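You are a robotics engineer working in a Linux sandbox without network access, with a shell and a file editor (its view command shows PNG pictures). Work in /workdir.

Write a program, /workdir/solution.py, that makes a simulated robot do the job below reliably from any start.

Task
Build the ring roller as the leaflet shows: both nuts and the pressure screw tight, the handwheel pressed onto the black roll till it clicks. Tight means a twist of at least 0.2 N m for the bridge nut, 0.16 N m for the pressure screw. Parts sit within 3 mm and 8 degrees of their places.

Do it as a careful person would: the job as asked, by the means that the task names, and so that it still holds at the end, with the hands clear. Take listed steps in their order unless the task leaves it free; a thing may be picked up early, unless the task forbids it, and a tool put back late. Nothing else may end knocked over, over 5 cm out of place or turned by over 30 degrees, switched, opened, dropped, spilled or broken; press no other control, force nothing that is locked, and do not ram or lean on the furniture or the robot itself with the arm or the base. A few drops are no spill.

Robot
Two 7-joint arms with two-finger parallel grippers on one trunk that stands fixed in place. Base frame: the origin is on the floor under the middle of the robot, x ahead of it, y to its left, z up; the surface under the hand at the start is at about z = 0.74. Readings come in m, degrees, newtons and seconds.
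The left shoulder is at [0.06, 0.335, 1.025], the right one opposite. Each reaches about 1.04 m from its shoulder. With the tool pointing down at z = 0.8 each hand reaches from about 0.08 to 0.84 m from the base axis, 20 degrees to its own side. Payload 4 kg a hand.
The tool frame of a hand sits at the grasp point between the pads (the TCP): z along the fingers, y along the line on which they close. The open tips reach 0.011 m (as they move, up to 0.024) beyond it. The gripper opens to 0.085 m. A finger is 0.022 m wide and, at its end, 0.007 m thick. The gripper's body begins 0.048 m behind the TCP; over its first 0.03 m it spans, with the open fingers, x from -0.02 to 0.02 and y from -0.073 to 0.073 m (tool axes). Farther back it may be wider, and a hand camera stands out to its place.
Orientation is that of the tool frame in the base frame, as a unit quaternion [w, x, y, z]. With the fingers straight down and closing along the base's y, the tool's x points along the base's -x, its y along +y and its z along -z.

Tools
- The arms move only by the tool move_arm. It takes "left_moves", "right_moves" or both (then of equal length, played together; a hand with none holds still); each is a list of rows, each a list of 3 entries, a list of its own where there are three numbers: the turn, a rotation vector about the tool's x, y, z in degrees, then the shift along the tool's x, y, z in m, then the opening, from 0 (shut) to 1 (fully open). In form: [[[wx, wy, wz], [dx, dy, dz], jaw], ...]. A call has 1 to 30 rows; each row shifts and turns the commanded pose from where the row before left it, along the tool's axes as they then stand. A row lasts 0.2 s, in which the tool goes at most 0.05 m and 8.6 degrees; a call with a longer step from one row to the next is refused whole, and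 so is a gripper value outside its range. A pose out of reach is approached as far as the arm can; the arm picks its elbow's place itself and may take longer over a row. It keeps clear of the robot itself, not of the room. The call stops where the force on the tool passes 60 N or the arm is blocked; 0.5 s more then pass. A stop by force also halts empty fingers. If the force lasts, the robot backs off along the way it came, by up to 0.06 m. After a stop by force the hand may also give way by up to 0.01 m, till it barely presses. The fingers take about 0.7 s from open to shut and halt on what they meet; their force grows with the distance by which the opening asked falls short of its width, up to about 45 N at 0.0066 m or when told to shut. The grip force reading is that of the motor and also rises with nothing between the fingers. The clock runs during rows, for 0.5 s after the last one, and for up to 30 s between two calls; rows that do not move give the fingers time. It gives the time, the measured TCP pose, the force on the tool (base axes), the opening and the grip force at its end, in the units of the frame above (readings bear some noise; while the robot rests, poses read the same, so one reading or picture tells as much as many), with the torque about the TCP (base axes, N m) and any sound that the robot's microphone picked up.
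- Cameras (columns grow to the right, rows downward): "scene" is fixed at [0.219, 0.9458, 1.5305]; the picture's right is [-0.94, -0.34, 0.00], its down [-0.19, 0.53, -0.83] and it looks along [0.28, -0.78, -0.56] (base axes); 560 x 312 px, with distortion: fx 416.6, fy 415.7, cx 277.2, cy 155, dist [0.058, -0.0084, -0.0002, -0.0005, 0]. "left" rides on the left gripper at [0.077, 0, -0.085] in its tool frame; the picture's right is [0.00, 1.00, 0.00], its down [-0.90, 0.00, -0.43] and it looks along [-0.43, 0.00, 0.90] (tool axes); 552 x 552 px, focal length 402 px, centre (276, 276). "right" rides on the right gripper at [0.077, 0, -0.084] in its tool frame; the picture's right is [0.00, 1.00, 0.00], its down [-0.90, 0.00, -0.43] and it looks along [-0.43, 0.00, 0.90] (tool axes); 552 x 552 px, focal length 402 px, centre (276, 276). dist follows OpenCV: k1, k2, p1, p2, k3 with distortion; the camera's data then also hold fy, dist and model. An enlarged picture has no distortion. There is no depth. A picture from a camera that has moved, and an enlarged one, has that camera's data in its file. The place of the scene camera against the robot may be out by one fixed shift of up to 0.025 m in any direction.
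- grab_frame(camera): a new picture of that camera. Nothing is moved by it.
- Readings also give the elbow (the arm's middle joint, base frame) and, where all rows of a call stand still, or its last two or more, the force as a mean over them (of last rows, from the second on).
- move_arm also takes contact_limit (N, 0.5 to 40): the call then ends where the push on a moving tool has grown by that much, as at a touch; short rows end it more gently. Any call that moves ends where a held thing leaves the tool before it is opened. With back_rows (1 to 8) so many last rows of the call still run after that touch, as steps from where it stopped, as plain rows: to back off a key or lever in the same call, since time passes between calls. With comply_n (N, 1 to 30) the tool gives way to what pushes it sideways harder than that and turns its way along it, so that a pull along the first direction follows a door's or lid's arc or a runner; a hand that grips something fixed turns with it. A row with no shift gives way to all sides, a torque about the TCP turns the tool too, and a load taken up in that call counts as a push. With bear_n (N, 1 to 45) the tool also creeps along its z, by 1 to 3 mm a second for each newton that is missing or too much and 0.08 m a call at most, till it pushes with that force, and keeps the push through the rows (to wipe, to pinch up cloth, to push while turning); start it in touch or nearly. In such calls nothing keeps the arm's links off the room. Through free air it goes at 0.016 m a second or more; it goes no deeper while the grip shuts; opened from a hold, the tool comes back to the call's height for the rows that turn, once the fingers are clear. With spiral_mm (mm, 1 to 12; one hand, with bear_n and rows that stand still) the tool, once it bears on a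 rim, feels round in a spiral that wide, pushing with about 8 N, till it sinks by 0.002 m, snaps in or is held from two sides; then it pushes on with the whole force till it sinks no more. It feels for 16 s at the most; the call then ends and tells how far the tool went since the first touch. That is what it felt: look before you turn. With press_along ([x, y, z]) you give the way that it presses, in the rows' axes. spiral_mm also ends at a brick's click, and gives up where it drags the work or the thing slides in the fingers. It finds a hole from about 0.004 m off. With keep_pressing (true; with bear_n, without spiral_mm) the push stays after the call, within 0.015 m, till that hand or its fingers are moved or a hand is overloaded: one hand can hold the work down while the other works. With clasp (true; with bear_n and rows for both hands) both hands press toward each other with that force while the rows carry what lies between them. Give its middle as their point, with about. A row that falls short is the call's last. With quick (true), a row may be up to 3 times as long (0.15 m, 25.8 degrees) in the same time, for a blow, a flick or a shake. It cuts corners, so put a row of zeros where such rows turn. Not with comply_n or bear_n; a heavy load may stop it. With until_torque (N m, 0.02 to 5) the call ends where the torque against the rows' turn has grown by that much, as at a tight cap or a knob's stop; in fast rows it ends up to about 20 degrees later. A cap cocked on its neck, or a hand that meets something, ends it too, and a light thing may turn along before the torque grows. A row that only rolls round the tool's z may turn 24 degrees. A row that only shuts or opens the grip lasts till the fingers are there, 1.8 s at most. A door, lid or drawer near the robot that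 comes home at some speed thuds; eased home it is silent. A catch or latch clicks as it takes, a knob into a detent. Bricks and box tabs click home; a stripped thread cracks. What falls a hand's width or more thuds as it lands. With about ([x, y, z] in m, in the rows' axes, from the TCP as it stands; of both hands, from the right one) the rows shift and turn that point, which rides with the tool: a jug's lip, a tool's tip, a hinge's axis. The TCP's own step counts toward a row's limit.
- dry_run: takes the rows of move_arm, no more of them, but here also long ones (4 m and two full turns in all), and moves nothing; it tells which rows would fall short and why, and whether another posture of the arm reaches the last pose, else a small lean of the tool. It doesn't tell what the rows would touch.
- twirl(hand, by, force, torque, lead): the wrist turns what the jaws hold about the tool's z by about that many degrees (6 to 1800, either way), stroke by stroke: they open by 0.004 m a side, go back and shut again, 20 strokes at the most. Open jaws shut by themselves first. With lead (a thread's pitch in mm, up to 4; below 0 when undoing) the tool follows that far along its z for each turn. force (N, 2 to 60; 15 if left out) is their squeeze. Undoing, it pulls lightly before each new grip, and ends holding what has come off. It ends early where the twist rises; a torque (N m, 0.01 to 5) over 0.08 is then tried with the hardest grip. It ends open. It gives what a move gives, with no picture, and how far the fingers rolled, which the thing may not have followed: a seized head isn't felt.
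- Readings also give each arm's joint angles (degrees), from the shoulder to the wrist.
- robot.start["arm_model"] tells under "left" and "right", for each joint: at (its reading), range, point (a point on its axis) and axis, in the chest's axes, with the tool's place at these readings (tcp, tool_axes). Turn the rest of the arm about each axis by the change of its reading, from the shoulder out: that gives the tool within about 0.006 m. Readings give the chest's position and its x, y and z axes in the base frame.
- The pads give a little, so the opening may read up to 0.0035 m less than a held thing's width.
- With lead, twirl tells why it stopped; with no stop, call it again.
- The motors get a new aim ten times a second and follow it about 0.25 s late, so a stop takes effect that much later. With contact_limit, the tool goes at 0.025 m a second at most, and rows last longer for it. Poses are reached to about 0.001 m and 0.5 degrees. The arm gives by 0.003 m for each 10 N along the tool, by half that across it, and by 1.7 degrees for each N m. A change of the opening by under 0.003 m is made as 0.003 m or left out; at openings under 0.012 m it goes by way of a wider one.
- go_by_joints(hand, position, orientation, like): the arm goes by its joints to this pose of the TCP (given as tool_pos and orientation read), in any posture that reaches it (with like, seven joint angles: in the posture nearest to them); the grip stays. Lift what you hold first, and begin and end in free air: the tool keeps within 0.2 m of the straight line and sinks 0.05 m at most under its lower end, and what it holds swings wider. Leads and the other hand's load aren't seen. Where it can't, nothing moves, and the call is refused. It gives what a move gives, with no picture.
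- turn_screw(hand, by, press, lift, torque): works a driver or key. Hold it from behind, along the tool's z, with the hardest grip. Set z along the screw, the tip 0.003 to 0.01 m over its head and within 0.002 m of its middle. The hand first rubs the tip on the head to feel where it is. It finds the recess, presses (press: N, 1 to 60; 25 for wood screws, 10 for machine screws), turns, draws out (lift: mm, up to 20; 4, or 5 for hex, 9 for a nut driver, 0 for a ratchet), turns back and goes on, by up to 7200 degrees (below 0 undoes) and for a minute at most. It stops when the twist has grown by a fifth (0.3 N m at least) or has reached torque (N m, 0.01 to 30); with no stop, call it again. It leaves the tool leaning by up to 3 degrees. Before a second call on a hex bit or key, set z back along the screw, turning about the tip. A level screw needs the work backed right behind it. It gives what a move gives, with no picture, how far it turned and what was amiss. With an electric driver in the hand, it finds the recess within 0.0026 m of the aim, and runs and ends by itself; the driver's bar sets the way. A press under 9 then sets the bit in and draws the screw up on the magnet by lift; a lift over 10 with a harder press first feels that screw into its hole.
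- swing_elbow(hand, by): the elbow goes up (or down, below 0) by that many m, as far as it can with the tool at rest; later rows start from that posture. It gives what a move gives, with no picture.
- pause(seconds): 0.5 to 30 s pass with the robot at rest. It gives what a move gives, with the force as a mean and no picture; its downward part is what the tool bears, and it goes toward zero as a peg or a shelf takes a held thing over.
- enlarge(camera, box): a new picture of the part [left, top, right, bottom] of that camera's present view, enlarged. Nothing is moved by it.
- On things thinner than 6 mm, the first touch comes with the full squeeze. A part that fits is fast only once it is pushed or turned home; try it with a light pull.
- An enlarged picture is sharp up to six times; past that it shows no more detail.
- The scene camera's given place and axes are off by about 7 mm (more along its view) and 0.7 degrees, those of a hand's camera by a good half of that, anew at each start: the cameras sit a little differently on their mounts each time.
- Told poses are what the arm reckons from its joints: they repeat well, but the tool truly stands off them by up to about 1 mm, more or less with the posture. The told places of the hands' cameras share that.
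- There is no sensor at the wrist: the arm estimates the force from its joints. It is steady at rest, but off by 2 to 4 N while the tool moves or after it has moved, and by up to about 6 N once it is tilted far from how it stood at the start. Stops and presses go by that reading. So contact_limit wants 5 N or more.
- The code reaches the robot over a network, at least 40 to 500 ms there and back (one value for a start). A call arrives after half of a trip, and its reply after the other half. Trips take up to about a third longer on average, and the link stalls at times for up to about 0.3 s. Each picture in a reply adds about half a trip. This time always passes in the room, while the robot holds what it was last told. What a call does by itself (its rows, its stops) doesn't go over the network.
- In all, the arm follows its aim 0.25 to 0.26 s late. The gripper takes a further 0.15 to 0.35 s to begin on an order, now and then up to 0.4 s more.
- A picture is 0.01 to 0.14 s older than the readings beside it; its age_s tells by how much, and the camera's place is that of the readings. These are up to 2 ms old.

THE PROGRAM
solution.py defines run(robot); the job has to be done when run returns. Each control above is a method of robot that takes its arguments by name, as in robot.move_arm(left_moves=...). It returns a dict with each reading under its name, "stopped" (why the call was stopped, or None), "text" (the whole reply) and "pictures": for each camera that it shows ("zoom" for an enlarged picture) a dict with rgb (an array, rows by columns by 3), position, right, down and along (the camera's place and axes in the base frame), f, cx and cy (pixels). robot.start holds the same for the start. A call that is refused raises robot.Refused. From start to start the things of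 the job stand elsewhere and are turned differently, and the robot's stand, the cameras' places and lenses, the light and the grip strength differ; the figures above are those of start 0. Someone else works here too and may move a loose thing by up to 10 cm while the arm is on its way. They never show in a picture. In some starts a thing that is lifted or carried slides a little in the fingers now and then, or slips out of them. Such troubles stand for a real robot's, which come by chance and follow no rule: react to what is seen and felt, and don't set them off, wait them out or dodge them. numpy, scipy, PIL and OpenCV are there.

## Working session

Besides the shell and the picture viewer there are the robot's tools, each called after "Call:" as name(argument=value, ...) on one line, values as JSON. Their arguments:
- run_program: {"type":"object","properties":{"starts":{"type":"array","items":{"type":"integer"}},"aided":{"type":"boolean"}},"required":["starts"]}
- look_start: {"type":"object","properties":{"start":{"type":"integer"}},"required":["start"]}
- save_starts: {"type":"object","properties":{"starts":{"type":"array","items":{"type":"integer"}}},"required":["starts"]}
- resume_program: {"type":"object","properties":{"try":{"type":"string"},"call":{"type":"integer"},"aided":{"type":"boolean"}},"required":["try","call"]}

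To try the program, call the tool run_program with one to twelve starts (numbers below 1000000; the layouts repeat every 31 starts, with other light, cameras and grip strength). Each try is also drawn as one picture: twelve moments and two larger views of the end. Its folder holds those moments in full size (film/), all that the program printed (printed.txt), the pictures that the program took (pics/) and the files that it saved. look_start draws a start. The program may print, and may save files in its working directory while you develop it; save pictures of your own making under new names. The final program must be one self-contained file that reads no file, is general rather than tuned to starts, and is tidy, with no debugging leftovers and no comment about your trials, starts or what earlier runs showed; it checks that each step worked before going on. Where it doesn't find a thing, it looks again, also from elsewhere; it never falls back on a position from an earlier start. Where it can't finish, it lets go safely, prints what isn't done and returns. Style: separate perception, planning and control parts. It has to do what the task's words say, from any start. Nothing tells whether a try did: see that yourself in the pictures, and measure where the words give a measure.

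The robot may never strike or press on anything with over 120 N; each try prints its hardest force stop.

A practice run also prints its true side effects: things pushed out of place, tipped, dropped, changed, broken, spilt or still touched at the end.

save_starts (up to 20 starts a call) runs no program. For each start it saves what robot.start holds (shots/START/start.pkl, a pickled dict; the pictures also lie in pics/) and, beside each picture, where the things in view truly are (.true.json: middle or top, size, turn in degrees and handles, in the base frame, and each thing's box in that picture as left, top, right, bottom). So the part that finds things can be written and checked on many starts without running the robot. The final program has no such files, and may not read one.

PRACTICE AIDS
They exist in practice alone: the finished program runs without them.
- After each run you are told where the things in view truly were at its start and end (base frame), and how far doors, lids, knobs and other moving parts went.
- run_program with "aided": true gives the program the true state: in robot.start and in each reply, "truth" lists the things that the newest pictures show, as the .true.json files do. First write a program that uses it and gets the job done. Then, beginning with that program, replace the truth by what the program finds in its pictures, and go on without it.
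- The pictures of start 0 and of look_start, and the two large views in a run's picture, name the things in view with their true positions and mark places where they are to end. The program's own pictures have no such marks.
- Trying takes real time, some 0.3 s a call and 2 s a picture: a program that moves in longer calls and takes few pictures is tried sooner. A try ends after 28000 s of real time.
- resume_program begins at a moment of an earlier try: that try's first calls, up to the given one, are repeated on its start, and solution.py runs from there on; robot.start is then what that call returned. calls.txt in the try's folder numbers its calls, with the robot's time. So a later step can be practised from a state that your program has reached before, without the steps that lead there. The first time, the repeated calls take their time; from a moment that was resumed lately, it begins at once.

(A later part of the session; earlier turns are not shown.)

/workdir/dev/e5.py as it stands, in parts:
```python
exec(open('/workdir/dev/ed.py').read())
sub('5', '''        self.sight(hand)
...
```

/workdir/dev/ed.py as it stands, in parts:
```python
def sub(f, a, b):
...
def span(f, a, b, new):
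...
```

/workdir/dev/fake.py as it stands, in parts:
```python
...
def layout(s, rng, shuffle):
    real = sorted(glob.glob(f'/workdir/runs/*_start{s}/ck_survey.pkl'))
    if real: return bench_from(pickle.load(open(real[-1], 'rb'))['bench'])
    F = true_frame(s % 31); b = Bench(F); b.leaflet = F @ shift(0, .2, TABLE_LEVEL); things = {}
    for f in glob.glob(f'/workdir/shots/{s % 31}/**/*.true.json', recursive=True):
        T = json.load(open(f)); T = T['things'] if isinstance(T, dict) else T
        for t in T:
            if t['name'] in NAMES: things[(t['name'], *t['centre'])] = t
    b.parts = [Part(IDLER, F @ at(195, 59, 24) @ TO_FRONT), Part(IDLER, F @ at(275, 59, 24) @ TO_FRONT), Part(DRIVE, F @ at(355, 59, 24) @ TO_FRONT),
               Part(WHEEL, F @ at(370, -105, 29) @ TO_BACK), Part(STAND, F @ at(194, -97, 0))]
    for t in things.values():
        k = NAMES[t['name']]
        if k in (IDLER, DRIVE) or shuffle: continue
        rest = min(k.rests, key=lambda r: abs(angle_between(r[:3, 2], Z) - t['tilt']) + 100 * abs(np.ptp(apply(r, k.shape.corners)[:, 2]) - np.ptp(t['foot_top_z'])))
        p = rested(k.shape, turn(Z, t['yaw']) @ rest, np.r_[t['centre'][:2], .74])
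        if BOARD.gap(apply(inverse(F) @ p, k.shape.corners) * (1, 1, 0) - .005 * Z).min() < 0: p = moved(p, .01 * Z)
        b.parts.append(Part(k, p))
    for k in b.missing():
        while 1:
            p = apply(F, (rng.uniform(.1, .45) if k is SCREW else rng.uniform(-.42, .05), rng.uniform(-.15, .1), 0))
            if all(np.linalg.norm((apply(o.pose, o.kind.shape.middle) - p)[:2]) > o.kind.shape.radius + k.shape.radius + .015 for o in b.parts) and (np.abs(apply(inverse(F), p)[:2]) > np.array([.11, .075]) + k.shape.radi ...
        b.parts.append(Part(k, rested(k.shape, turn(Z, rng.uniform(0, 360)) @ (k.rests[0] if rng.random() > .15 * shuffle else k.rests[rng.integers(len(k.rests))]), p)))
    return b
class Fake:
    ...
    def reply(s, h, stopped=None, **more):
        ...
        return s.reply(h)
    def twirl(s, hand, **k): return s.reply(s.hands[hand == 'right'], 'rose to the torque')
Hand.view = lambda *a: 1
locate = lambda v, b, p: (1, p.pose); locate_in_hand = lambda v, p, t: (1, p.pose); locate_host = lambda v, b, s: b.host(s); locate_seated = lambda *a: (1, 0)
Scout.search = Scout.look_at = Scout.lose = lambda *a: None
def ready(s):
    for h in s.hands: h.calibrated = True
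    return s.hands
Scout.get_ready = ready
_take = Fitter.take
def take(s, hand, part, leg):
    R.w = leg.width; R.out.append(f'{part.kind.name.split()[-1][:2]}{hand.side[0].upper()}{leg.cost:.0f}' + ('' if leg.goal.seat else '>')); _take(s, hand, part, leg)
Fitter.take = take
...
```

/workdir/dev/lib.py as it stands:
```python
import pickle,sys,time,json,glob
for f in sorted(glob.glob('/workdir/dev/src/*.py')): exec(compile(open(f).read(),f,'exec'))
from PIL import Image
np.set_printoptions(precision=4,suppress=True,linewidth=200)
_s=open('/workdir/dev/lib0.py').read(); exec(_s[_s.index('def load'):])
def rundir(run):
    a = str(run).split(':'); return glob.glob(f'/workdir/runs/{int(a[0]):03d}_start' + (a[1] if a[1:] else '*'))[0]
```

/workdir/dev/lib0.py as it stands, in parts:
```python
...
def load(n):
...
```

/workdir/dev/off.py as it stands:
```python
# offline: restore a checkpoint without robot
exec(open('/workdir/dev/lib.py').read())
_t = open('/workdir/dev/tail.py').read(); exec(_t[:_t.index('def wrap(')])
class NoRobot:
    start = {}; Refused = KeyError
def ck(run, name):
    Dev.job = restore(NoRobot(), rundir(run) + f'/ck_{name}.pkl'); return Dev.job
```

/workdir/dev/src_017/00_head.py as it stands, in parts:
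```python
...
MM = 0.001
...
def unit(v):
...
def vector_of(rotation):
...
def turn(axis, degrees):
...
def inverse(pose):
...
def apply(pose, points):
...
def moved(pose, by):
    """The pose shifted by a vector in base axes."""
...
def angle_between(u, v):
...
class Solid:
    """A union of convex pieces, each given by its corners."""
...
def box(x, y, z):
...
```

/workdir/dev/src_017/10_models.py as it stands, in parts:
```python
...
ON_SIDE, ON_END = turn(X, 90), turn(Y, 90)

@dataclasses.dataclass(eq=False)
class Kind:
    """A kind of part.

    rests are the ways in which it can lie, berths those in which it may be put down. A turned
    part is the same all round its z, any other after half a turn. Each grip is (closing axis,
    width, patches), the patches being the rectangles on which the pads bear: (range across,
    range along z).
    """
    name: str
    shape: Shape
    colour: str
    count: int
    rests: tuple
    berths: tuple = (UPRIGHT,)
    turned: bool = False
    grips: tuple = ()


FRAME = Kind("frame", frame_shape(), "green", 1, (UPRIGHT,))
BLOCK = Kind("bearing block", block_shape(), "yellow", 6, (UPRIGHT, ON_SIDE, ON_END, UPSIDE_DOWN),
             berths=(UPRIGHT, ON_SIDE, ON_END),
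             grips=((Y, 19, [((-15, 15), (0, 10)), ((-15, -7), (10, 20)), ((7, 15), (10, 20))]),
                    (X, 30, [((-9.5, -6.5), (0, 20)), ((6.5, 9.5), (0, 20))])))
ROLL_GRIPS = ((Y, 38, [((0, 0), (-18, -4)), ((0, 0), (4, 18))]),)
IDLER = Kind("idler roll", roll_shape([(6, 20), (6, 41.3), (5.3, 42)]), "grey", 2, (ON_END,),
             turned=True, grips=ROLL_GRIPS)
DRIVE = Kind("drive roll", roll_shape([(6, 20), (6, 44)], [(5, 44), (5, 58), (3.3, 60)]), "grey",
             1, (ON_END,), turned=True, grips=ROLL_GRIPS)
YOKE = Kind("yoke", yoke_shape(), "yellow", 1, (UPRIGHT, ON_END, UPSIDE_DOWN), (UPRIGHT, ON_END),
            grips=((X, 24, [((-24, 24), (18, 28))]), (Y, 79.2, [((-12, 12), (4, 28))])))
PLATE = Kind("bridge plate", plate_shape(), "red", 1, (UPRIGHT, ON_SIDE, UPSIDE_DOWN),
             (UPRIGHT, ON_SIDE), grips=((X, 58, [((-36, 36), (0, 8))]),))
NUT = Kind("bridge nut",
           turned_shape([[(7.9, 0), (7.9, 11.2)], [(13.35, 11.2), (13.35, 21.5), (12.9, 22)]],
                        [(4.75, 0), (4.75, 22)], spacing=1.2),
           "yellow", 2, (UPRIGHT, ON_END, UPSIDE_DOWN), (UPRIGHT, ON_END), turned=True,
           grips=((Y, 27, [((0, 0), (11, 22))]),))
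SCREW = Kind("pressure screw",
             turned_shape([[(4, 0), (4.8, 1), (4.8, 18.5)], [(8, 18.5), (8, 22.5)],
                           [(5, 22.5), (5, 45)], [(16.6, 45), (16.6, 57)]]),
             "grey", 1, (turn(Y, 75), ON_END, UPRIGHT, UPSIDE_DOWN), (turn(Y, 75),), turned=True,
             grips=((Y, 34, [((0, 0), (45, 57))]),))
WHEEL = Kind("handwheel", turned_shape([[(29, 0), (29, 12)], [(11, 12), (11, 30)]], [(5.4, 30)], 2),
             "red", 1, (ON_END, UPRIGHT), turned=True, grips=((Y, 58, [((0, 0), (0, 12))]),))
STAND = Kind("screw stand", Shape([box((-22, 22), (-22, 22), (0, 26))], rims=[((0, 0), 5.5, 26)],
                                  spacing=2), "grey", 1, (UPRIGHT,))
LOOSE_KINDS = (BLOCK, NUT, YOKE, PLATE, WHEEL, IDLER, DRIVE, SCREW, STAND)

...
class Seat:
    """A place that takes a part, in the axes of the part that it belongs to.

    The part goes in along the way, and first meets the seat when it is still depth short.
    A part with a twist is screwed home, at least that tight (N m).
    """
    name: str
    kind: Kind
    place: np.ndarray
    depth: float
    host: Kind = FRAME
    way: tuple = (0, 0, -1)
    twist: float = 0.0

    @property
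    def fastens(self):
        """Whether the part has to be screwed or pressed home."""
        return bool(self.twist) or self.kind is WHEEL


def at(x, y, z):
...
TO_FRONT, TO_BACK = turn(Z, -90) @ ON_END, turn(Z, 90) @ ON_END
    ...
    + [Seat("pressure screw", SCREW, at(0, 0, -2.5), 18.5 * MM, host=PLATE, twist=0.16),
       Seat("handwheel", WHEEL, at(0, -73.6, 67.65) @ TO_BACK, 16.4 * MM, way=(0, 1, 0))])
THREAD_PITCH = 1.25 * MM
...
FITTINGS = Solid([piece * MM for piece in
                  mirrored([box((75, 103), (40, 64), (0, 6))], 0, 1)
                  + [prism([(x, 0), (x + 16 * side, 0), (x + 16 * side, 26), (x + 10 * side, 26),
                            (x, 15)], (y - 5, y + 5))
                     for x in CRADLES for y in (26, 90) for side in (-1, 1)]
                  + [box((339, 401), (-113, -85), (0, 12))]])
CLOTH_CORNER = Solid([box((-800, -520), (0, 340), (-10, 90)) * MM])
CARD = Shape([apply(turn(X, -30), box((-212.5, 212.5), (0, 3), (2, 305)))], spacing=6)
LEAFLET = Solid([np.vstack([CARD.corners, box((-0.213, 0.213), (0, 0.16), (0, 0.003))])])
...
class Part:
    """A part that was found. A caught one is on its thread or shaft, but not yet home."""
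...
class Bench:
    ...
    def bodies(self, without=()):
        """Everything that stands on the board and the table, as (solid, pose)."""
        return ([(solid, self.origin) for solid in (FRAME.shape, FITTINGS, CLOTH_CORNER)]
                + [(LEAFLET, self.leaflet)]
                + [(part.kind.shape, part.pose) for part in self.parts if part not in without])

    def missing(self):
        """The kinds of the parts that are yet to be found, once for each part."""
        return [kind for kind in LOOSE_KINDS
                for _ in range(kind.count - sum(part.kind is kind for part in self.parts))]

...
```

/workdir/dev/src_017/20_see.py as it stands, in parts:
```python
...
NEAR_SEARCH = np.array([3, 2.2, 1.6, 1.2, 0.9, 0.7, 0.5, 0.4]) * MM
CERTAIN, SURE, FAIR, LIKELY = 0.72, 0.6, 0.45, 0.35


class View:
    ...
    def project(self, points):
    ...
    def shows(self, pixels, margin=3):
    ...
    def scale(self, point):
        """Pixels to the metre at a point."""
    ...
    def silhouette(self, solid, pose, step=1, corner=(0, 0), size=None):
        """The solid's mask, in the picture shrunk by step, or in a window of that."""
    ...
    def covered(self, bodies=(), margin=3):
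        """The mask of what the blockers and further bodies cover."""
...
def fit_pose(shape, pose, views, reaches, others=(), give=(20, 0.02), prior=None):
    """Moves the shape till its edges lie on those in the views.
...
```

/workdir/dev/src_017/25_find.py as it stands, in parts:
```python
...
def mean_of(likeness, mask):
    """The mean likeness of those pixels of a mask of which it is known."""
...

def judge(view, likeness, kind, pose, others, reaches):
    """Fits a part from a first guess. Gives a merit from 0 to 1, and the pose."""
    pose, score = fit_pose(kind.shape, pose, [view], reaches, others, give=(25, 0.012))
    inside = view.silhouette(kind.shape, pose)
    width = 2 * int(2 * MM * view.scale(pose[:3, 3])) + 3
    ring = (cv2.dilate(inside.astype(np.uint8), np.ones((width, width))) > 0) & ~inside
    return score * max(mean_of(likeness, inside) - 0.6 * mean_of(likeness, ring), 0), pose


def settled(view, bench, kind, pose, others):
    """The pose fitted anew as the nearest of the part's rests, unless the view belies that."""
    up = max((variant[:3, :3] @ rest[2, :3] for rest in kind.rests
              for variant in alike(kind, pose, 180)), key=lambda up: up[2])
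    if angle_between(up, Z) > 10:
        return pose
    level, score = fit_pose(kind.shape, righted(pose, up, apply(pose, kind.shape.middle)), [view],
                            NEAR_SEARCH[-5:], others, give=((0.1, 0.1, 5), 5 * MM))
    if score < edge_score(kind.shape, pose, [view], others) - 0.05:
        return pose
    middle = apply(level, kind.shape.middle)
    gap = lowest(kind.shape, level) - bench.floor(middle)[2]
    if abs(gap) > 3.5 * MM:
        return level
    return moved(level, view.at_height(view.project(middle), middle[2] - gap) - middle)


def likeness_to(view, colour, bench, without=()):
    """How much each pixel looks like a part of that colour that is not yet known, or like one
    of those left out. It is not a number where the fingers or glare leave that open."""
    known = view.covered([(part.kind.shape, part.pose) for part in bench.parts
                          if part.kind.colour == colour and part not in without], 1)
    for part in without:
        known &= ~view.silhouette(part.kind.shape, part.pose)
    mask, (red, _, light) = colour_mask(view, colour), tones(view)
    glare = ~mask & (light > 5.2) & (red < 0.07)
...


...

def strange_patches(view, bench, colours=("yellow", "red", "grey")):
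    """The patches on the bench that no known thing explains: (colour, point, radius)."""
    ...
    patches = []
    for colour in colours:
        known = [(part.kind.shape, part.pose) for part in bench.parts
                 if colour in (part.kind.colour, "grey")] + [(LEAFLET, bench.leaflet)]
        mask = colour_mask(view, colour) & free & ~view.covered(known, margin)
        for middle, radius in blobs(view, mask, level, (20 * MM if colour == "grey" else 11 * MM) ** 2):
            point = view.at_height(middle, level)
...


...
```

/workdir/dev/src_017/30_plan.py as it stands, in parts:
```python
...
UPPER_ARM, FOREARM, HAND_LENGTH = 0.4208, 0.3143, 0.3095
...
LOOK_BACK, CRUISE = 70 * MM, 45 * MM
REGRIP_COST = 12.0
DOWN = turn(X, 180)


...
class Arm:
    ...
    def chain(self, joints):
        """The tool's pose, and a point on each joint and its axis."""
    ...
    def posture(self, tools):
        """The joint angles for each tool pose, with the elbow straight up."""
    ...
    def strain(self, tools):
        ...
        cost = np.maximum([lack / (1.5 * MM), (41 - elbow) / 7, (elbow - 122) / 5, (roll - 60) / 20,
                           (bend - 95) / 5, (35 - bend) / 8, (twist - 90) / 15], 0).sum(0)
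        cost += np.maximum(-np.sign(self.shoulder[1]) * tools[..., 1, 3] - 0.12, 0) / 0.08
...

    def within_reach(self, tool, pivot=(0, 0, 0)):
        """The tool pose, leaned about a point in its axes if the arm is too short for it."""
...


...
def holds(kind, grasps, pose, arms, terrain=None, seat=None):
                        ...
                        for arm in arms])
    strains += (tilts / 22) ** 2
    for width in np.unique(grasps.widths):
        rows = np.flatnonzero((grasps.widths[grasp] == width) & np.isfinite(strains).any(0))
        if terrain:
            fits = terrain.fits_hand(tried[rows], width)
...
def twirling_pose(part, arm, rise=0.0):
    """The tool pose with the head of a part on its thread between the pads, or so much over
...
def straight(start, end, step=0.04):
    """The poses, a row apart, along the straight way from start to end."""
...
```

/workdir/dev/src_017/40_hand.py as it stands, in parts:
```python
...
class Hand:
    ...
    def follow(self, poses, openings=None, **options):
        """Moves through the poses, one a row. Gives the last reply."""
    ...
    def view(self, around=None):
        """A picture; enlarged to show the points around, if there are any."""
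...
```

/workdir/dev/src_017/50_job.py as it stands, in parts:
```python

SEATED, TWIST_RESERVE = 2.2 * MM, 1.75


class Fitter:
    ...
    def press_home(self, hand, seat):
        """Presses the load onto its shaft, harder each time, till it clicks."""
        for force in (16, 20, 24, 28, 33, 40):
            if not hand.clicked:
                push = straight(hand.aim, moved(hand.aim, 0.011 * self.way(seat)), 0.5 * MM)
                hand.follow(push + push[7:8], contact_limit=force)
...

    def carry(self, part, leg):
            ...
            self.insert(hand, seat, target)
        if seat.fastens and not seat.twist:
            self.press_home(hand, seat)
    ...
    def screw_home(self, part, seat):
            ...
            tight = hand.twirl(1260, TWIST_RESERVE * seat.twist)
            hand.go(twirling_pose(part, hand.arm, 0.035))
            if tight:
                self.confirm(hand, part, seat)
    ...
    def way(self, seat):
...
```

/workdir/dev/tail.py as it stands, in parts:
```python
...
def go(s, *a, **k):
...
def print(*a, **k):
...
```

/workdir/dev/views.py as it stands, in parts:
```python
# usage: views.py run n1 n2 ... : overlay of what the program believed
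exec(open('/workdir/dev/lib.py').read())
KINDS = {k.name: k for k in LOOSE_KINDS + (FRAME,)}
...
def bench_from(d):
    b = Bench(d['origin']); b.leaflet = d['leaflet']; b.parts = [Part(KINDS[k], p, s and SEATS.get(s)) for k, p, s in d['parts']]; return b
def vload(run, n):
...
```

```bash
cd /workdir && cat > dev/e6.py <<'E'
exec(open('/workdir/dev/ed.py').read())
span('1', 'STAND = Kind(', '\n\n@dataclasses', 'LOOSE_KINDS = (BLOCK, NUT, YOKE, PLATE, WHEEL, IDLER, DRIVE, SCREW)\n')
sub('1', 'CLOTH_CORNER = ', 'STAND = Solid([box((172, 218), (-118, -72), (0, 26)) * MM])\nCLOTH_CORNER = ')
sub('1', '(FRAME.shape, FITTINGS, CLOTH_CORNER)', '(FRAME.shape, FITTINGS, STAND, CLOTH_CORNER)')
sub('1', '''    part is the same all round its z, any other after half a turn. Each grip is (closing axis,
    width, patches), the patches being the rectangles on which the pads bear: (range across,
    range along z).
''', '''    part is the same all round its z, any other after half a turn. Each grip is (closing axis,
    width, patches), the patches being the rectangles on which the pads bear: (range across,
    range along z). A grey part has a steel shaft, and a body that is either steel or black.
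''')
sub('1', '''    grips: tuple = ()
''', '''    grips: tuple = ()
    black: bool = False

    @functools.cached_property
    def body(self):
        """The wide pieces of a turned part."""
        return Solid([piece for piece in self.shape.pieces if piece[:, 0].max() > 12 * MM])
''')
sub('1', "1, (ON_END,), turned=True, grips=ROLL_GRIPS)", "1, (ON_END,), turned=True, grips=ROLL_GRIPS, black=True)")
sub('1', "grips=((Y, 34, [((0, 0), (45, 57))]),))", "grips=((Y, 34, [((0, 0), (45, 57))]),), black=True)")
span('25', 'def judge(', 'def settled(', '''def shade_merit(view, kind, pose):
    """How well the shade of a grey part's body, against that of its shaft, suits its kind."""
    free, light, body = ~view.covered(), view.rgb.mean(2) + 8, view.silhouette(kind.body, pose)
    areas = light[view.silhouette(kind.shape, pose) & free & ~body], light[body & free]
    if min(map(len, areas)) < 30:
        return 0.75
    shaft, body = (np.percentile(area, 75) for area in areas)
    return 1.0 if (shaft > 1.45 * body) == kind.black else 0.4


def judge(view, likeness, kind, pose, others, reaches):
    """Fits a part from a first guess. Gives a merit from 0 to 1, and the pose."""
    pose, score = fit_pose(kind.shape, pose, [view], reaches, others, give=(25, 0.012))
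    inside = view.silhouette(kind.shape, pose)
    width = 2 * int(2 * MM * view.scale(pose[:3, 3])) + 3
    ring = (cv2.dilate(inside.astype(np.uint8), np.ones((width, width))) > 0) & ~inside
    coloured = max(mean_of(likeness, inside) - 0.6 * mean_of(likeness, ring), 0)
    if kind.colour == "grey":
        coloured = min(coloured / GREY_SHARE, 1) * shade_merit(view, kind, pose)
    in_picture = view.shows(view.project(apply(pose, kind.shape.corners))).mean()
    return score * coloured * min(in_picture / 0.7, 1), pose


''')
sub('2', 'CERTAIN, SURE, FAIR, LIKELY = 0.72, 0.6, 0.45, 0.35\n', 'CERTAIN, SURE, FAIR, LIKELY = 0.72, 0.6, 0.45, 0.35\nGREY_SHARE = 0.78  # of a steel part\'s silhouette; the rest of it mirrors the wood\n')
sub('25', '''    known = view.covered([(part.kind.shape, part.pose) for part in bench.parts
                          if part.kind.colour == colour and part not in without], 1)
''', '''    known = view.covered(bench.coloured([colour], without), 1)
''')
sub('25', '''        known = [(part.kind.shape, part.pose) for part in bench.parts
                 if colour in (part.kind.colour, "grey")] + [(LEAFLET, bench.leaflet)]
''', '''        known = bench.coloured(COLOURS if colour == "grey" else [colour]) + [(LEAFLET, bench.leaflet)]
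''')
sub('25', 'colours=("yellow", "red", "grey")', 'colours=COLOURS')
sub('1', 'LOOSE_KINDS = (', 'COLOURS = ("yellow", "red", "grey")\nLOOSE_KINDS = (')
sub('1', '''    def missing(self):''', '''    def coloured(self, colours, without=()):
        """The known things of those colours, as (solid, pose)."""
        return [(STAND, self.origin)] * ("grey" in colours) + [
            (part.kind.shape, part.pose) for part in self.parts
            if part.kind.colour in colours and part not in without]

    def missing(self):''')
sub('3', '(35 - bend) / 8', '(40 - bend) / 5')
sub('3', '''    strains += (tilts / 22) ** 2
''', '''    strains += (tilts / 22) ** 2
    if seat and seat.pressed:
        strains += PRESS_COST * (1 - tried[:, :3, 2] @ terrain.back[:3, :3].T @ seat.way)
''')
sub('3', 'REGRIP_COST = 12.0\n', 'REGRIP_COST = 12.0\nPRESS_COST = 40.0  # of pressing across the fingers, where the wrist is weakest, rather than along them\n')
sub('1', '''        return bool(self.twist) or self.kind is WHEEL
''', '''        return bool(self.twist) or self.pressed
''')
sub('1', '''    twist: float = 0.0
''', '''    twist: float = 0.0
    pressed: bool = False
''')
sub('1', '''    A part with a twist is screwed home, at least that tight (N m).
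''', '''    A part with a twist is screwed home, at least that tight (N m); a pressed one clicks home.
''')
sub('1', "16.4 * MM, way=(0, 1, 0))])", "16.4 * MM, way=(0, 1, 0),\n            pressed=True)])")
sub('5', 'if seat.fastens and not seat.twist:', 'if seat.pressed:')
span('5', '        for force in (16, 20', '        if not hand.clicked:\n            raise', '''        start = hand.pose
        push = straight(start, moved(start, 0.025 * self.way(seat)), MM) + [start] * 2
        for force in PRESS_FORCES:
            if not hand.clicked:
                hand.follow(push, contact_limit=force)
''')
sub('5', 'SEATED, TWIST_RESERVE = 2.2 * MM, 1.75\n', 'SEATED, TWIST_RESERVE = 2.2 * MM, 1.75\nPRESS_FORCES = (16, 22, 28, 34, 40)\n')
sub('5', '            hand.go(twirling_pose(part, hand.arm, 0.035))\n            if tight', '            hand.go(moved(hand.aim, 0.035 * Z))\n            if tight')
sub('fake.py', ", Part(STAND, F @ at(194, -97, 0))]", "]")
sub('fake.py', "    def twirl(s, hand, **k): return s.reply(s.hands[hand == 'right'], 'rose to the torque')\n", '''    def twirl(s, hand, **k):
        h = s.hands[hand == 'right']; s.n = getattr(s, 'n', 0) + 1; h.cmd = h.cmd @ turn(Z, 205); sg = 1 if hand == 'right' else -1
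        q = h.q.copy(); q[6] -= sg * np.radians(205); q[2] = sg * .62 * q[3]
        def miss(q):
            T = h.arm.chain(q)[0]; return np.r_[vector_of(h.cmd @ inverse(T)), (T - h.cmd)[:3, 3], .01 * (q[2] - sg * max(.62 * q[3], .8))]
        h.q = least_squares(miss, q).x
        if s.n == 1: s.out.append(str(np.degrees(h.q).astype(int)))
        return s.reply(h, 'rose to the torque' if s.n % 2 == 0 else None)
''')
sub('fake.py', "    if real: return bench_from(pickle.load(open(real[-1], 'rb'))['bench'])\n", '''    if real:
        b = bench_from(pickle.load(open(real[-1], 'rb'))['bench']); F = b.origin
        b.parts = [p for p in b.parts if p.kind not in (IDLER, DRIVE)] + [Part(k, F @ at(x, 59, 24) @ TO_FRONT) for k, x in ((IDLER, 195), (IDLER, 275), (DRIVE, 355))]
        return b
''')
sub('fake.py', "+ ('' if leg.goal.seat else '>'))", "+ ('' if leg.goal.seat else '>') + (f'@{angle_between(leg.end[:3, 2], -Z):.0f}' if part.kind is WHEEL else ''))")
for f in ('tail.py', 'views.py'): sub(f, "for k, p, s in d['parts']]", "for k, p, s in d['parts'] if k in KINDS]")
E
python3 dev/e6.py && (python3 dev/fake.py $(seq 0 2 30) > dev/f0.txt 2>&1 & python3 dev/fake.py $(seq 1 2 30) > dev/f1.txt 2>&1; wait; cat dev/f0.txt dev/f1.txt | sort -n | sed -E 's/ cpu [0-9]+ .* pl[LR]/ pl/' | cut -c1-200)
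```

```text
0 OK 488s pl3 nuR1 [  38   51   45   64  -35   76 -123] nuL2 scR20> scL6 haR34@36
1 OK 471s pl5 nuR2 [  26   62   45   39  -39   88 -130] nuL4 scR9 haR33@22
2 OK 417s pl4 nuL0 [ 19  60 -45  47  38  83 127] nuL0 scR13 haR33@28
3 OK 474s pl6 nuL1 [  54   43   55   89  -37   67 -113] nuL1 scR8 haR40@28
4 OK 462s pl1 nuL2 [  36   56   45   54  -37   81 -126] nuL2 scR18> scL6 haR32@36
5 OK 443s pl6 nuL0 [ 21  58 -45  51  38  81 126] nuL0 scR9 haR34@36
6 FAIL 310s pl3 nuL4 [  28   63   45   36  -39   89 -131] [ridge nut is in sight and in reach] [ridge nut is in sight and in reach] [ridge nut is in sight and in reach]
7 OK 424s pl2 nuL2 [  31   60   45   43  -38   86 -129] nuL3 scR14 haR33@22
8 OK 428s pl8 nuL0 [ 27  61 -45  43  39  85 128] nuL1 scR19 haR37@36
9 OK 461s pl1 nuR2 [  26   61   45   39  -39   88 -130] nuL5 scR18> scR6 haR31@28
10 OK 436s pl3 nuL0 [  7  60 -45  47  38  83 127] nuL0 scR10 haL27@53 [left arm has no clear way] haL30@56 [left arm has no clear way] haL33@53 [left arm has no clear way] haR34@22
11 OK 504s pl2 nuL0 [-44  46 -52  84  38  68 115] nuL1 scL28> scL8 haL23@56 [left arm has no clear way] haL27@36
12 OK 492s pl2 nuL0 [ 13  61 -45  43  39  85 128] nuL0 scR8 haL28@53 [left arm has no clear way] haL30@44 [left arm has no clear way] haL35@53 [left arm has no clear way] haL37@44 [left arm has no cle
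13 OK 426s pl7 nuL0 [  42   55   45   56  -36   80 -125] nuL0 scR11 haR34@28
14 OK 429s pl5 nuL0 [-30  48 -47  76  35  70 119] nuL4 scL32> scR10 haL23@53
15 OK 426s pl2 nuL2 [  35   61   45   40  -39   88 -130] nuL0 scR7 haR34@22
16 OK 429s pl2 nuL3 [  32   65   45   31  -40   92 -133] nuL3 scR4 haR31@36
17 OK 465s pl5 nuL1 [ 22  72 -45  13  43  94 139] nuL0 scR18> scL6 haR33@22
18 OK 441s pl5 nuL2 [  30   70   45   16  -43   92 -138] nuL2 scR13 haR33@22
19 OK 448s pl5 nuL0 [ 10  47 -49  79  36  69 118] nuL1 scL8 haL45@53 [left arm has no clear way] haL48@36 [left arm has no clear way] haR51@10
20 FAIL 333s pl1 nuR0 [   9   43   54   88  -37   68 -114] nuR2 BLOCKED [right arm has no clear way] [right arm has no clear way] [right arm has no clear way] [right arm has no clear way] [right arm h
21 OK 426s pl3 nuL1 [  40   55   45   56  -36   80 -125] nuL0 scR9 haR40@31
22 OK 445s pl2 nuL1 [  42   56   45   54  -37   81 -125] nuL1 scR7 haR34@22
23 OK 416s pl2 nuR0 [   7   42   57   92  -37   66 -112] nuR1 scR20> scR7 haR33@48
24 OK 484s pl2 nuR2 [  21   70   45   16  -43   96 -138] nuL4 scR19> scL6 haR32@22
25 OK 403s pl1 nuR0 [  11   46   47   76  -34   71 -120] nuR2 scR8 haR37@28
26 OK 430s pl4 nuL0 [ 11  66 -45  31  41  90 132] nuL0 scL9 [left arm has no clear way] scL11 [left arm has no clear way] scR12 haL27@53 [left arm has no clear way] haL29@56 [left arm has no clear way
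27 OK 502s pl2 nuL0 [ 28  59 -45  48  38  82 127] nuL1 scR8 haR43@14
28 OK 422s pl1 nuR0 [  -4   43   54   87  -37   68 -114] nuR4 scR5 haR32@41
29 OK 426s pl5 nuL1 [  38   61   45   41  -38   87 -129] nuL1 scR10 haR33@22
30 OK 427s pl1 nuL2 [  36   57   45   52  -37   82 -126] nuL2 scR13 haR33@36
```

```bash
cd /workdir && for s in 2 19; do awk '/LEG handwheel/{p=1} p' runs/016_start$s/log.txt | grep -E "bear_n|LEG|snap" | sed -E -e "s/'press_along': \[[^]]*\]//" -e 's/ +/ /g' | cut -c1-330| head -8; done; grep -E "^\[(338|34[2-5]|35[45]) " runs/017_start18/log.txt | grep move_arm | sed -E 's/ +/ /g'| cut -c1-170
```

```text
[319 1038s] LEG handwheel right cost 2.4 w 58 from [ 371.67 -105.06 26.85] z[ 0. 1. -0.01] x[-0. -0.01 -1. ] to handwheel tilts 9 10
[329 1059s] move_arm r 10 {'bear_n': 8, } p [0.4949, -0.0679, 0.8302] F [-8.6, -1.9, 1.3] T [0.06, 0.01, -0.01] w 0.0576 q [ 44 36 15 102 -8 34 -20] 
[331 1062s] move_arm r 10 {'bear_n': 14, } p [0.4952, -0.0678, 0.8299] F [-13.1, -2.8, 2.8] T [0.06, 0.01, -0.02] w 0.0576 q [ 44 36 15 101 -8 35 -20] 
[333 1066s] move_arm r 10 {'bear_n': 20, } p [0.4964, -0.0675, 0.8302] F [-19.1, -3.8, 4.7] T [-0.09, 0.03, -0.13] w 0.0576 q [ 44 37 15 101 -8 35 -20] {'heard': 'snap'}
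[333 1066s] PRESS 20 [ -0.31 -73.79 67.12] z[-0. 1. -0.01] x[ 0. -0.01 -1. ] ['heard: snap']
[335 1069s] move_arm r 10 {'bear_n': 28, } p [0.4968, -0.0674, 0.8301] F [-27.3, -4.5, 7.7] T [-0.12, 0.18, -0.2] w 0.0576 q [ 43 37 15 100 -8 36 -20] 
[337 1073s] move_arm r 10 {'bear_n': 36, } p [0.498, -0.0673, 0.8301] F [-31.7, -1.3, 9.6] T [0.09, 0.18, 0.04] w 0.0576 q [ 42 38 14 97 -8 40 -19] 
[339 1076s] move_arm r 10 {'bear_n': 45, } p [0.5004, -0.0684, 0.8302] F [-4.8, -0.4, 1.7] T [-0.03, -0.04, -0.01] w 0.0576 q [ 40 40 13 91 -8 48 -18] stopped in row 10 (right hand): the arm was blocked; the commanded pose is now the measured one {'stops so far': 1, 'stopped in row 10 (right hand)': 'the arm was blocked; the com
[377 1120s] LEG handwheel left cost 6.1 w 58 from [ 370.63 -107.92 26.46] z[ 0. 1. -0.02] x[-0. -0.02 -1. ] to handwheel tilts 13 10
[379 1123s] LEG handwheel right cost 9.1 w 58 from [ 370.63 -107.92 26.46] z[ 0. 1. -0.02] x[-0. -0.02 -1. ] to handwheel tilts 10 0
[392 1149s] LEG handwheel left cost 9.0 w 58 from [ 369.91 -105.31 28.28] z[ 0. 1. -0.] x[ 0. -0. -1.] to handwheel tilts 30 31
[393 1152s] LEG handwheel right cost 10.3 w 58 from [ 369.91 -105.31 28.28] z[ 0. 1. -0.] x[ 0. -0. -1.] to handwheel tilts 10 31
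[405 1174s] LEG handwheel left cost 12.7 w 58 from [ 369.74 -105.2 28.87] z[ 0. 1. -0.] x[ 0. -0. -1.] to handwheel tilts 14 10
[406 1177s] LEG handwheel right cost 14.2 w 58 from [ 369.74 -105.2 28.87] z[ 0. 1. -0.] x[ 0. -0. -1.] to handwheel tilts 20 10
[418 1208s] move_arm r 10 {'bear_n': 8, } p [0.3973, 0.0094, 0.8356] F [-8.2, -0.2, -3.1] T [-0.21, 0.19, 0.02] w 0.0579 q [ 22 52 -50 87 44 72 93] 
[420 1211s] move_arm r 10 {'bear_n': 14, } p [0.3979, 0.0095, 0.8355] F [-14.0, -0.3, -4.2] T [-0.23, 0.31, 0.01] w 0.0579 q [ 22 53 -50 86 44 72 94] 
[338 1177s] move_arm r 12 {'contact_limit': 7} p [0.6292, -0.0389, 0.8309] F [-5.2, -0.7, 0.8] T [-0.06, -0.33, -0.01] w 0.0576 q [ 56 52 44 84 -38 40 -3] 
[342 1196s] move_arm r 23 {'contact_limit': 28} p [0.63, -0.0385, 0.8309] F [-11.1, -1.8, 1.8] T [0.1, 0.08, 0.0] w 0.0576 q [ 55 52 43 84 -37 40 -4] 
[343 1201s] move_arm r 23 {'contact_limit': 33} p [0.6307, -0.0383, 0.8308] F [-20.1, -3.2, 4.4] T [0.11, 0.15, 0.02] w 0.0576 q [ 55 52 43 83 -37 41 -4] 
[344 1206s] move_arm r 23 {'contact_limit': 40} p [0.6313, -0.0383, 0.8305] F [-27.7, -4.2, 7.7] T [-0.01, 0.12, 0.0] w 0.0576 q [ 55 52 43 82 -36 42 -4] 
[345 1209s] move_arm r 4 p [0.6441, -0.0393, 0.8706] F [0.0, -0.2, -1.2] T [0.14, -0.09, -0.1] w 0.0752 q [ 55 50 45 80 -34 45 -6] 
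[354 1240s] move_arm l 23 {'contact_limit': 24} p [0.6325, -0.0398, 0.8246] F [-10.2, 0.7, 2.6] T [-0.14, 0.25, 0.19] w 0.0576 q [ 40 51 2 73 18 40 -51] 
[355 1245s] move_arm l 23 {'contact_limit': 28} p [0.6342, -0.0402, 0.8247] F [-17.9, 2.2, 3.7] T [-0.15, 0.23, 0.32] w 0.0576 q [ 39 52 2 72 18 42 -50] {'heard': 'snap'}
```

```bash
cd /workdir && cat > dev/t23.py <<'E'
exec(open('/workdir/dev/off.py').read())
J=ck('17:18','survey')
for side,q,F in [(1,[42,38,14,97,-8,40,-19],[-31.7,-1.3,9.6]),(1,[43,37,15,100,-8,36,-20],[-27.3,-4.5,7.7]),(1,[55,52,43,82,-36,42,-4],[-27.7,-4.2,7.7]),(0,[39,52,2,72,18,42,-50],[-17.9,2.2,3.7])]:
    T,P,A=J.hands[side].arm.chain(np.radians(q)); tau=np.cross(A,T[:3,3]-P)@F
    print(T[:3,2],tau, 'F at 9Nm', -F[0]*9/np.abs(tau[4:]).max())
E
python3 dev/t23.py; awk '/LEG handwheel/{p=1} p' runs/016_start19/log.txt | grep -E "bear_n|snap" | sed -E -e "s/'press_along': \[[^]]*\]//" -e 's/ +/ /g' | cut -c1-200| tail -5; python3 dev/views.py p 17:18 336 349 357
```

```text
[ 0.12  0.   -0.99] [ 7.83 -0.11 -8.3  11.6  -2.36  8.63 -0.  ] F at 9Nm 33.05262212177298
[ 0.16  0.01 -0.99] [ 5.13  0.64 -5.66 11.26 -1.28  7.77 -0.  ] F at 9Nm 31.616214493580323
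[ 0.33  0.   -0.95] [ 5.85 -0.67 -5.1   8.32  0.38  7.42  0.  ] F at 9Nm 33.610868356310604
[ 0.35  0.02 -0.94] [ 5.14  0.69 -4.63  5.9  -2.14  3.65 -0.  ] F at 9Nm 44.11678816064071
[420 1211s] move_arm r 10 {'bear_n': 14, } p [0.3979, 0.0095, 0.8355] F [-14.0, -0.3, -4.2] T [-0.23, 0.31, 0.01] w 0.0579 q [ 22 53 -50 86 44 72 94] 
[422 1214s] move_arm r 10 {'bear_n': 20, } p [0.3987, 0.0094, 0.8355] F [-20.1, -0.5, -3.8] T [-0.21, 0.3, -0.05] w 0.0579 q [ 22 53 -50 86 44 72 94] {'heard': 'snap'}
[422 1214s] PRESS 20 [ -1.06 -71.1 67.66] z[-0.01 1. -0.02] x[ 0.51 -0.02 -0.86] ['heard: snap']
[424 1217s] move_arm r 10 {'bear_n': 28, } p [0.3999, 0.0096, 0.8353] F [-28.2, -2.0, -1.4] T [-0.29, 0.43, -0.18] w 0.0579 q [ 22 53 -50 85 43 73 95] 
[426 1220s] move_arm r 10 {'bear_n': 36, } p [0.4016, 0.0097, 0.8359] F [-31.2, -3.8, -1.0] T [-0.41, 0.45, -0.17] w 0.0579 q [ 21 54 -50 83 41 74 98] 
```

View /workdir/dev/m1.png

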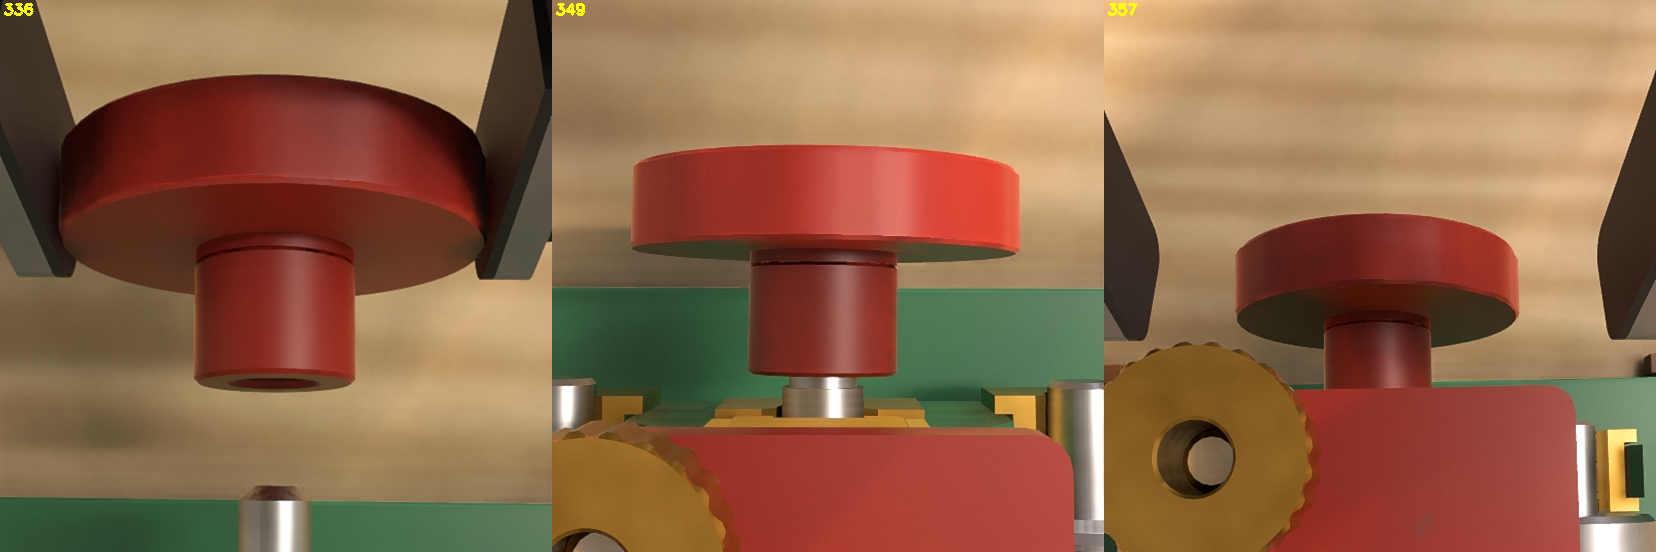

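```bash
cd /workdir && cat > dev/e7.py <<'E'
exec(open('/workdir/dev/ed.py').read())
sub('3', '''        strains += PRESS_COST * (1 - tried[:, :3, 2] @ terrain.back[:3, :3].T @ seat.way)
''', '''        push = HARDEST_PRESS * terrain.back[:3, :3].T @ seat.way
        strains += [4 * np.maximum(arm.wrist_load(tried, push) - WRIST_TORQUE, 0) for arm in arms]
''')
span('3', 'PRESS_COST = ', 'DOWN = ', 'HARDEST_PRESS, WRIST_TORQUE, HAND_MOMENT = 40, 8.0, 2.2\n')
sub('3', '''    def within_reach(self, tool, pivot''', '''    def wrist_load(self, tools, push):
        """For each tool pose, the largest torque on a joint of the wrist while the tool pushes."""
        heading, pitch, _, elbow = (self.posture(tools) * self.senses).T[:4]
        slope = pitch + elbow
        forearm = np.c_[np.cos(heading) * np.sin(slope), np.sin(heading) * np.sin(slope), np.cos(slope)]
        axes = np.array([forearm, unit(np.cross(forearm, tools[:, :3, 2]))])
        moment = np.cross(tools[:, :3, 2], HAND_LENGTH * push + HAND_MOMENT * Z)
        return np.abs(np.sum(axes * moment, -1)).max(0)

    def within_reach(self, tool, pivot''')
sub('5', 'PRESS_FORCES = (16, 22, 28, 34, 40)\n', 'PRESS_FORCES = range(16, HARDEST_PRESS + 1, 6)\n')
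sub('fake.py', "-Z):.0f}' if part", "-Z):.0f}:{hand.arm.wrist_load(leg.end[None], 40 * s.bench.origin[:3, 1])[0]:.1f}' if part")
E
python3 dev/e7.py; cat > dev/fk.sh <<'E'
#!/bin/bash
# dry run of the layouts given, on two cores
cd /workdir; a=(); b=(); i=0; for s in "$@"; do if ((i++ % 2)); then a+=($s); else b+=($s); fi; done
python3 dev/fake.py ${a[@]} > dev/f0.txt 2>&1 & python3 dev/fake.py ${b[@]} > dev/f1.txt 2>&1; wait; cat dev/f0.txt dev/f1.txt | sort -n
E
chmod +x dev/fk.sh; sed -i '/if s.n == 1/d' dev/fake.py; dev/fk.sh $(seq 0 30) | sed -E 's/ cpu [0-9]+ .* pl[LR]/ pl/' | cut -c1-150; cat dev/t19.py
```

```text
0 OK 476s pl3 nuR1 nuL2 scR20> scL6 haR7@40:7.7
1 OK 471s pl5 nuR2 nuL4 scR9 haR7@22:6.6
2 OK 418s pl4 nuL0 nuL0 scR13 haR8@40:7.8
3 OK 474s pl6 nuL1 nuL1 scR8 haR9@14:7.0
4 OK 451s pl1 nuL2 nuL2 scR18> scL6 haR6@28:7.9
5 OK 428s pl6 nuL0 nuL0 scR9 haR7@14:7.6
6 FAIL 310s pl3 nuL4 [ridge nut is in sight and in reach] [ridge nut is in sight and in reach] [ridge nut is in sight and in reach]
7 OK 424s pl2 nuL2 nuL3 scR14 haR7@22:6.6
8 OK 416s pl8 nuL0 nuL1 scR19 haR8@40:8.0
9 OK 462s pl1 nuR2 nuL5 scR18> scR6 haR5@28:7.1
10 OK 432s pl3 nuL0 nuL0 scR10 haR7@22:7.9
11 OK 500s pl2 nuL0 nuL1 scL28> scL8 haL4@22:6.4
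12 OK 472s pl2 nuL0 nuL0 scR8 haR8@14:8.1
13 OK 426s pl7 nuL0 nuL0 scR11 haR8@22:6.8
14 OK 424s pl5 nuL0 nuL4 scL32> scR10 haL4@22:8.3
15 OK 426s pl2 nuL2 nuL0 scR7 haR7@22:7.3
16 OK 428s pl2 nuL3 nuL3 scR4 haR5@22:7.3
17 OK 465s pl5 nuL1 nuL0 scR18> scL6 haR6@22:7.4
18 OK 441s pl5 nuL2 nuL2 scR13 haR6@22:7.5
19 OK 445s pl5 nuL0 nuL1 scL8 haR14@0:7.9
20 FAIL 333s pl1 nuR0 nuR2 BLOCKED [right arm has no clear way] [right arm has no clear way] [right arm has no clear way] [right arm has no clear way]
21 OK 415s pl3 nuL1 nuL0 scR9 haR8@14:7.7
22 OK 445s pl2 nuL1 nuL1 scR7 haR8@22:6.9
23 OK 407s pl2 nuR0 nuR1 scR20> scR7 haR6@30:7.5
24 OK 484s pl2 nuR2 nuL4 scR19> scL6 haR6@22:7.3
25 OK 403s pl1 nuR0 nuR2 scR8 haR8@14:7.0
26 OK 426s pl4 nuL0 nuL0 scL9 [left arm has no clear way] scL11 [left arm has no clear way] scR12 haR9@20:8.1
27 OK 502s pl2 nuL0 nuL1 scR8 haR10@14:7.2
28 OK 414s pl1 nuR0 nuR4 scR5 haR6@22:7.4
29 OK 426s pl5 nuL1 nuL1 scR10 haR7@22:6.5
30 OK 417s pl1 nuL2 nuL2 scR13 haR7@22:6.2
__name__ = 'x'; exec(open('/workdir/dev/fake.py').read())
_pp = plan_path; _arch = arch; _track = Arm.track; why = []
def arch(*a):
    r = _arch(*a)
    if r is None: why.append('arch')
    return r
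def track(s, j, tools):
    r = _track(s, j, tools)
    if len(r) < len(tools): why.append(f'track {len(r)}/{len(tools)} {np.degrees(r[-1] if r else j).astype(int)}')
    elif len(tools) > 1: why.append('room')
    return r
Arm.track = track
def plan_path(arm, joints, start, end, *a):
    why.clear(); r = _pp(arm, joints, start, end, *a)
    if r is None: _print('   from', np.degrees(joints).astype(int), 'to', np.degrees(arm.posture(end)).astype(int), local(end), why[:3])
    return r
for s in map(int, sys.argv[1:]): one(s)
```

```bash
cd /workdir && python3 dev/t19.py 20 26 | cut -c1-330 | awk '!/from/ || n++<2 || /26/' ; python3 dev/t19.py 26 | cut -c1-330 | head -2; python3 dev/t18.py 6 | tail -1
```

```text
   from [ 117  -84   63  102   77  113 -211] to [-22  24   0  98   0  56  59] [ 20.   -30.   175.97] z[-0. -0. -1.] x[-1.    0.09  0.  ] ['track 2/31 [ 118  -82   62  101   76  114 -211]', 'track 2/31 [ 118  -82   62  101   76  114 -211]', 'track 2/31 [ 118  -82   62  101   76  114 -211]']
   from [ 117  -84   63  102   77  113 -211] to [-22  24   0  98   0  56  59] [ 20.   -30.   175.97] z[-0. -0. -1.] x[-1.    0.09  0.  ] ['track 2/31 [ 118  -82   62  101   76  114 -211]', 'track 2/31 [ 118  -82   62  101   76  114 -211]', 'track 2/31 [ 118  -82   62  101   76  114 -211]']
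   from [ 117  -84   63  102   77  113 -211] to [ 0  7  0 97  0 74  0] [ -60.08 -180.69  300.  ] z[-0. -0. -1.] x[-0.73  0.68 -0.  ] ['track 2/26 [ 118  -82   62  101   76  114 -211]', 'track 2/26 [ 118  -82   62  101   76  114 -211]', 'track 2/26 [ 118  -82   62  101   76  114 -211]']
   from [ 117  -84   63  102   77  113 -211] to [-9  7  0 97  0 74  0] [ -13.38 -138.78  300.  ] z[-0. -0. -1.] x[-0.6  0.8 -0. ] ['track 2/25 [ 118  -82   62  101   76  114 -211]', 'track 2/26 [ 118  -82   62  101   76  114 -211]', 'track 2/25 [ 118  -82   62  101   76  114 -211]']
   from [ 117  -84   63  102   77  113 -211] to [ 0  7  0 97  0 74  0] [ -60.08 -180.69  300.  ] z[-0. -0. -1.] x[-0.73  0.68 -0.  ] ['track 2/26 [ 118  -82   62  101   76  114 -211]', 'track 2/26 [ 118  -82   62  101   76  114 -211]', 'track 2/26 [ 118  -82   62  101   76  114 -211]']
   from [ 117  -84   63  102   77  113 -211] to [-9  7  0 97  0 74  0] [ -13.38 -138.78  300.  ] z[-0. -0. -1.] x[-0.6  0.8 -0. ] ['track 2/25 [ 118  -82   62  101   76  114 -211]', 'track 2/26 [ 118  -82   62  101   76  114 -211]', 'track 2/25 [ 118  -82   62  101   76  114 -211]']
   from [ 117  -84   63  102   77  113 -211] to [ 0  7  0 97  0 74  0] [ -60.08 -180.69  300.  ] z[-0. -0. -1.] x[-0.73  0.68 -0.  ] ['track 2/26 [ 118  -82   62  101   76  114 -211]', 'track 2/26 [ 118  -82   62  101   76  114 -211]', 'track 2/26 [ 118  -82   62  101   76  114 -211]']
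   from [ 117  -84   63  102   77  113 -211] to [-9  7  0 97  0 74  0] [ -13.38 -138.78  300.  ] z[-0. -0. -1.] x[-0.6  0.8 -0. ] ['track 2/25 [ 118  -82   62  101   76  114 -211]', 'track 2/26 [ 118  -82   62  101   76  114 -211]', 'track 2/25 [ 118  -82   62  101   76  114 -211]']
   from [ 117  -84   63  102   77  113 -211] to [ 0  7  0 97  0 74  0] [ -60.08 -180.69  300.  ] z[-0. -0. -1.] x[-0.73  0.68 -0.  ] ['track 2/26 [ 118  -82   62  101   76  114 -211]', 'track 2/26 [ 118  -82   62  101   76  114 -211]', 'track 2/26 [ 118  -82   62  101   76  114 -211]']
   from [ 117  -84   63  102   77  113 -211] to [-9  7  0 97  0 74  0] [ -13.38 -138.78  300.  ] z[-0. -0. -1.] x[-0.6  0.8 -0. ] ['track 2/25 [ 118  -82   62  101   76  114 -211]', 'track 2/26 [ 118  -82   62  101   76  114 -211]', 'track 2/25 [ 118  -82   62  101   76  114 -211]']
   from [ 117  -84   63  102   77  113 -211] to [ 0  7  0 97  0 74  0] [ -60.08 -180.69  300.  ] z[-0. -0. -1.] x[-0.73  0.68 -0.  ] ['track 2/26 [ 118  -82   62  101   76  114 -211]', 'track 2/26 [ 118  -82   62  101   76  114 -211]', 'track 2/26 [ 118  -82   62  101   76  114 -211]']
   from [ 117  -84   63  102   77  113 -211] to [-9  7  0 97  0 74  0] [ -13.38 -138.78  300.  ] z[-0. -0. -1.] x[-0.6  0.8 -0. ] ['track 2/25 [ 118  -82   62  101   76  114 -211]', 'track 2/26 [ 118  -82   62  101   76  114 -211]', 'track 2/25 [ 118  -82   62  101   76  114 -211]']
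   from [ 117  -84   63  102   77  113 -211] to [ 0  7  0 97  0 74  0] [ -60.08 -180.69  300.  ] z[-0. -0. -1.] x[-0.73  0.68 -0.  ] ['track 2/26 [ 118  -82   62  101   76  114 -211]', 'track 2/26 [ 118  -82   62  101   76  114 -211]', 'track 2/26 [ 118  -82   62  101   76  114 -211]']
   from [ 117  -84   63  102   77  113 -211] to [-9  7  0 97  0 74  0] [ -13.38 -138.78  300.  ] z[-0. -0. -1.] x[-0.6  0.8 -0. ] ['track 2/25 [ 118  -82   62  101   76  114 -211]', 'track 2/26 [ 118  -82   62  101   76  114 -211]', 'track 2/25 [ 118  -82   62  101   76  114 -211]']
20 FAIL 333s cpu 24 blR2 blR3 blR2 blR5 roR1 roR2 blR6 blR19> blR4 roR0 yoR1 plR1 nuR0 nuR2 BLOCKED [right arm has no clear way] [right arm has no clear way] [right arm has no clear way] [right arm has no clear way] [right arm has no clear way] [right arm has no clear way] [right arm has no clear way] [right arm has no clear way
   from [ 26  53   0  43   0  83 145] to [ 68  64   0  46  36  55 -77] [ 372.12 -216.73   86.64] z[ 0.13  0.56 -0.82] x[0.18 0.8  0.57] ['room', 'room', 'room']
   from [ 26  53   0  43   0  83 145] to [67 58  0 60 40 41 90] [ 362.3  -216.16   87.87] z[ 0.24  0.54 -0.81] x[-0.05 -0.83 -0.56] ['room', 'room', 'room']
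   from [ 26  53   0  43   0  83 145] to [67 58  0 60 40 41 90] [ 362.3  -216.16   87.87] z[ 0.24  0.54 -0.81] x[-0.05 -0.83 -0.56] ['room', 'room', 'room']
26 OK 426s cpu 15 blL3 blL5 blL4 blL11 roL6 roR2 blL3 blL6 roR5 yoL2 plL4 nuL0 nuL0 scL9 [left arm has no clear way] scL11 [left arm has no clear way] scR12 haR9@20:8.1
   from [ 13  59 -46  42  38  88 129] to [ 68  64   0  46  36  55 -77] [ 372.12 -216.73   86.64] z[ 0.13  0.56 -0.82] x[0.18 0.8  0.57] ['room', 'room', 'room']
   from [ 26  53   0  43   0  83 145] to [ 68  64   0  46  36  55 -77] [ 372.12 -216.73   86.64] z[ 0.13  0.56 -0.82] x[0.18 0.8  0.57] ['room', 'room', 'room']
     front nut [-483.76 -114.61    3.39] z[ 0.  0. -1.] x[0. 1. 0.] [0.56 0.33 0.75] [52 18] [0 0] [274 372] [0 0]
```

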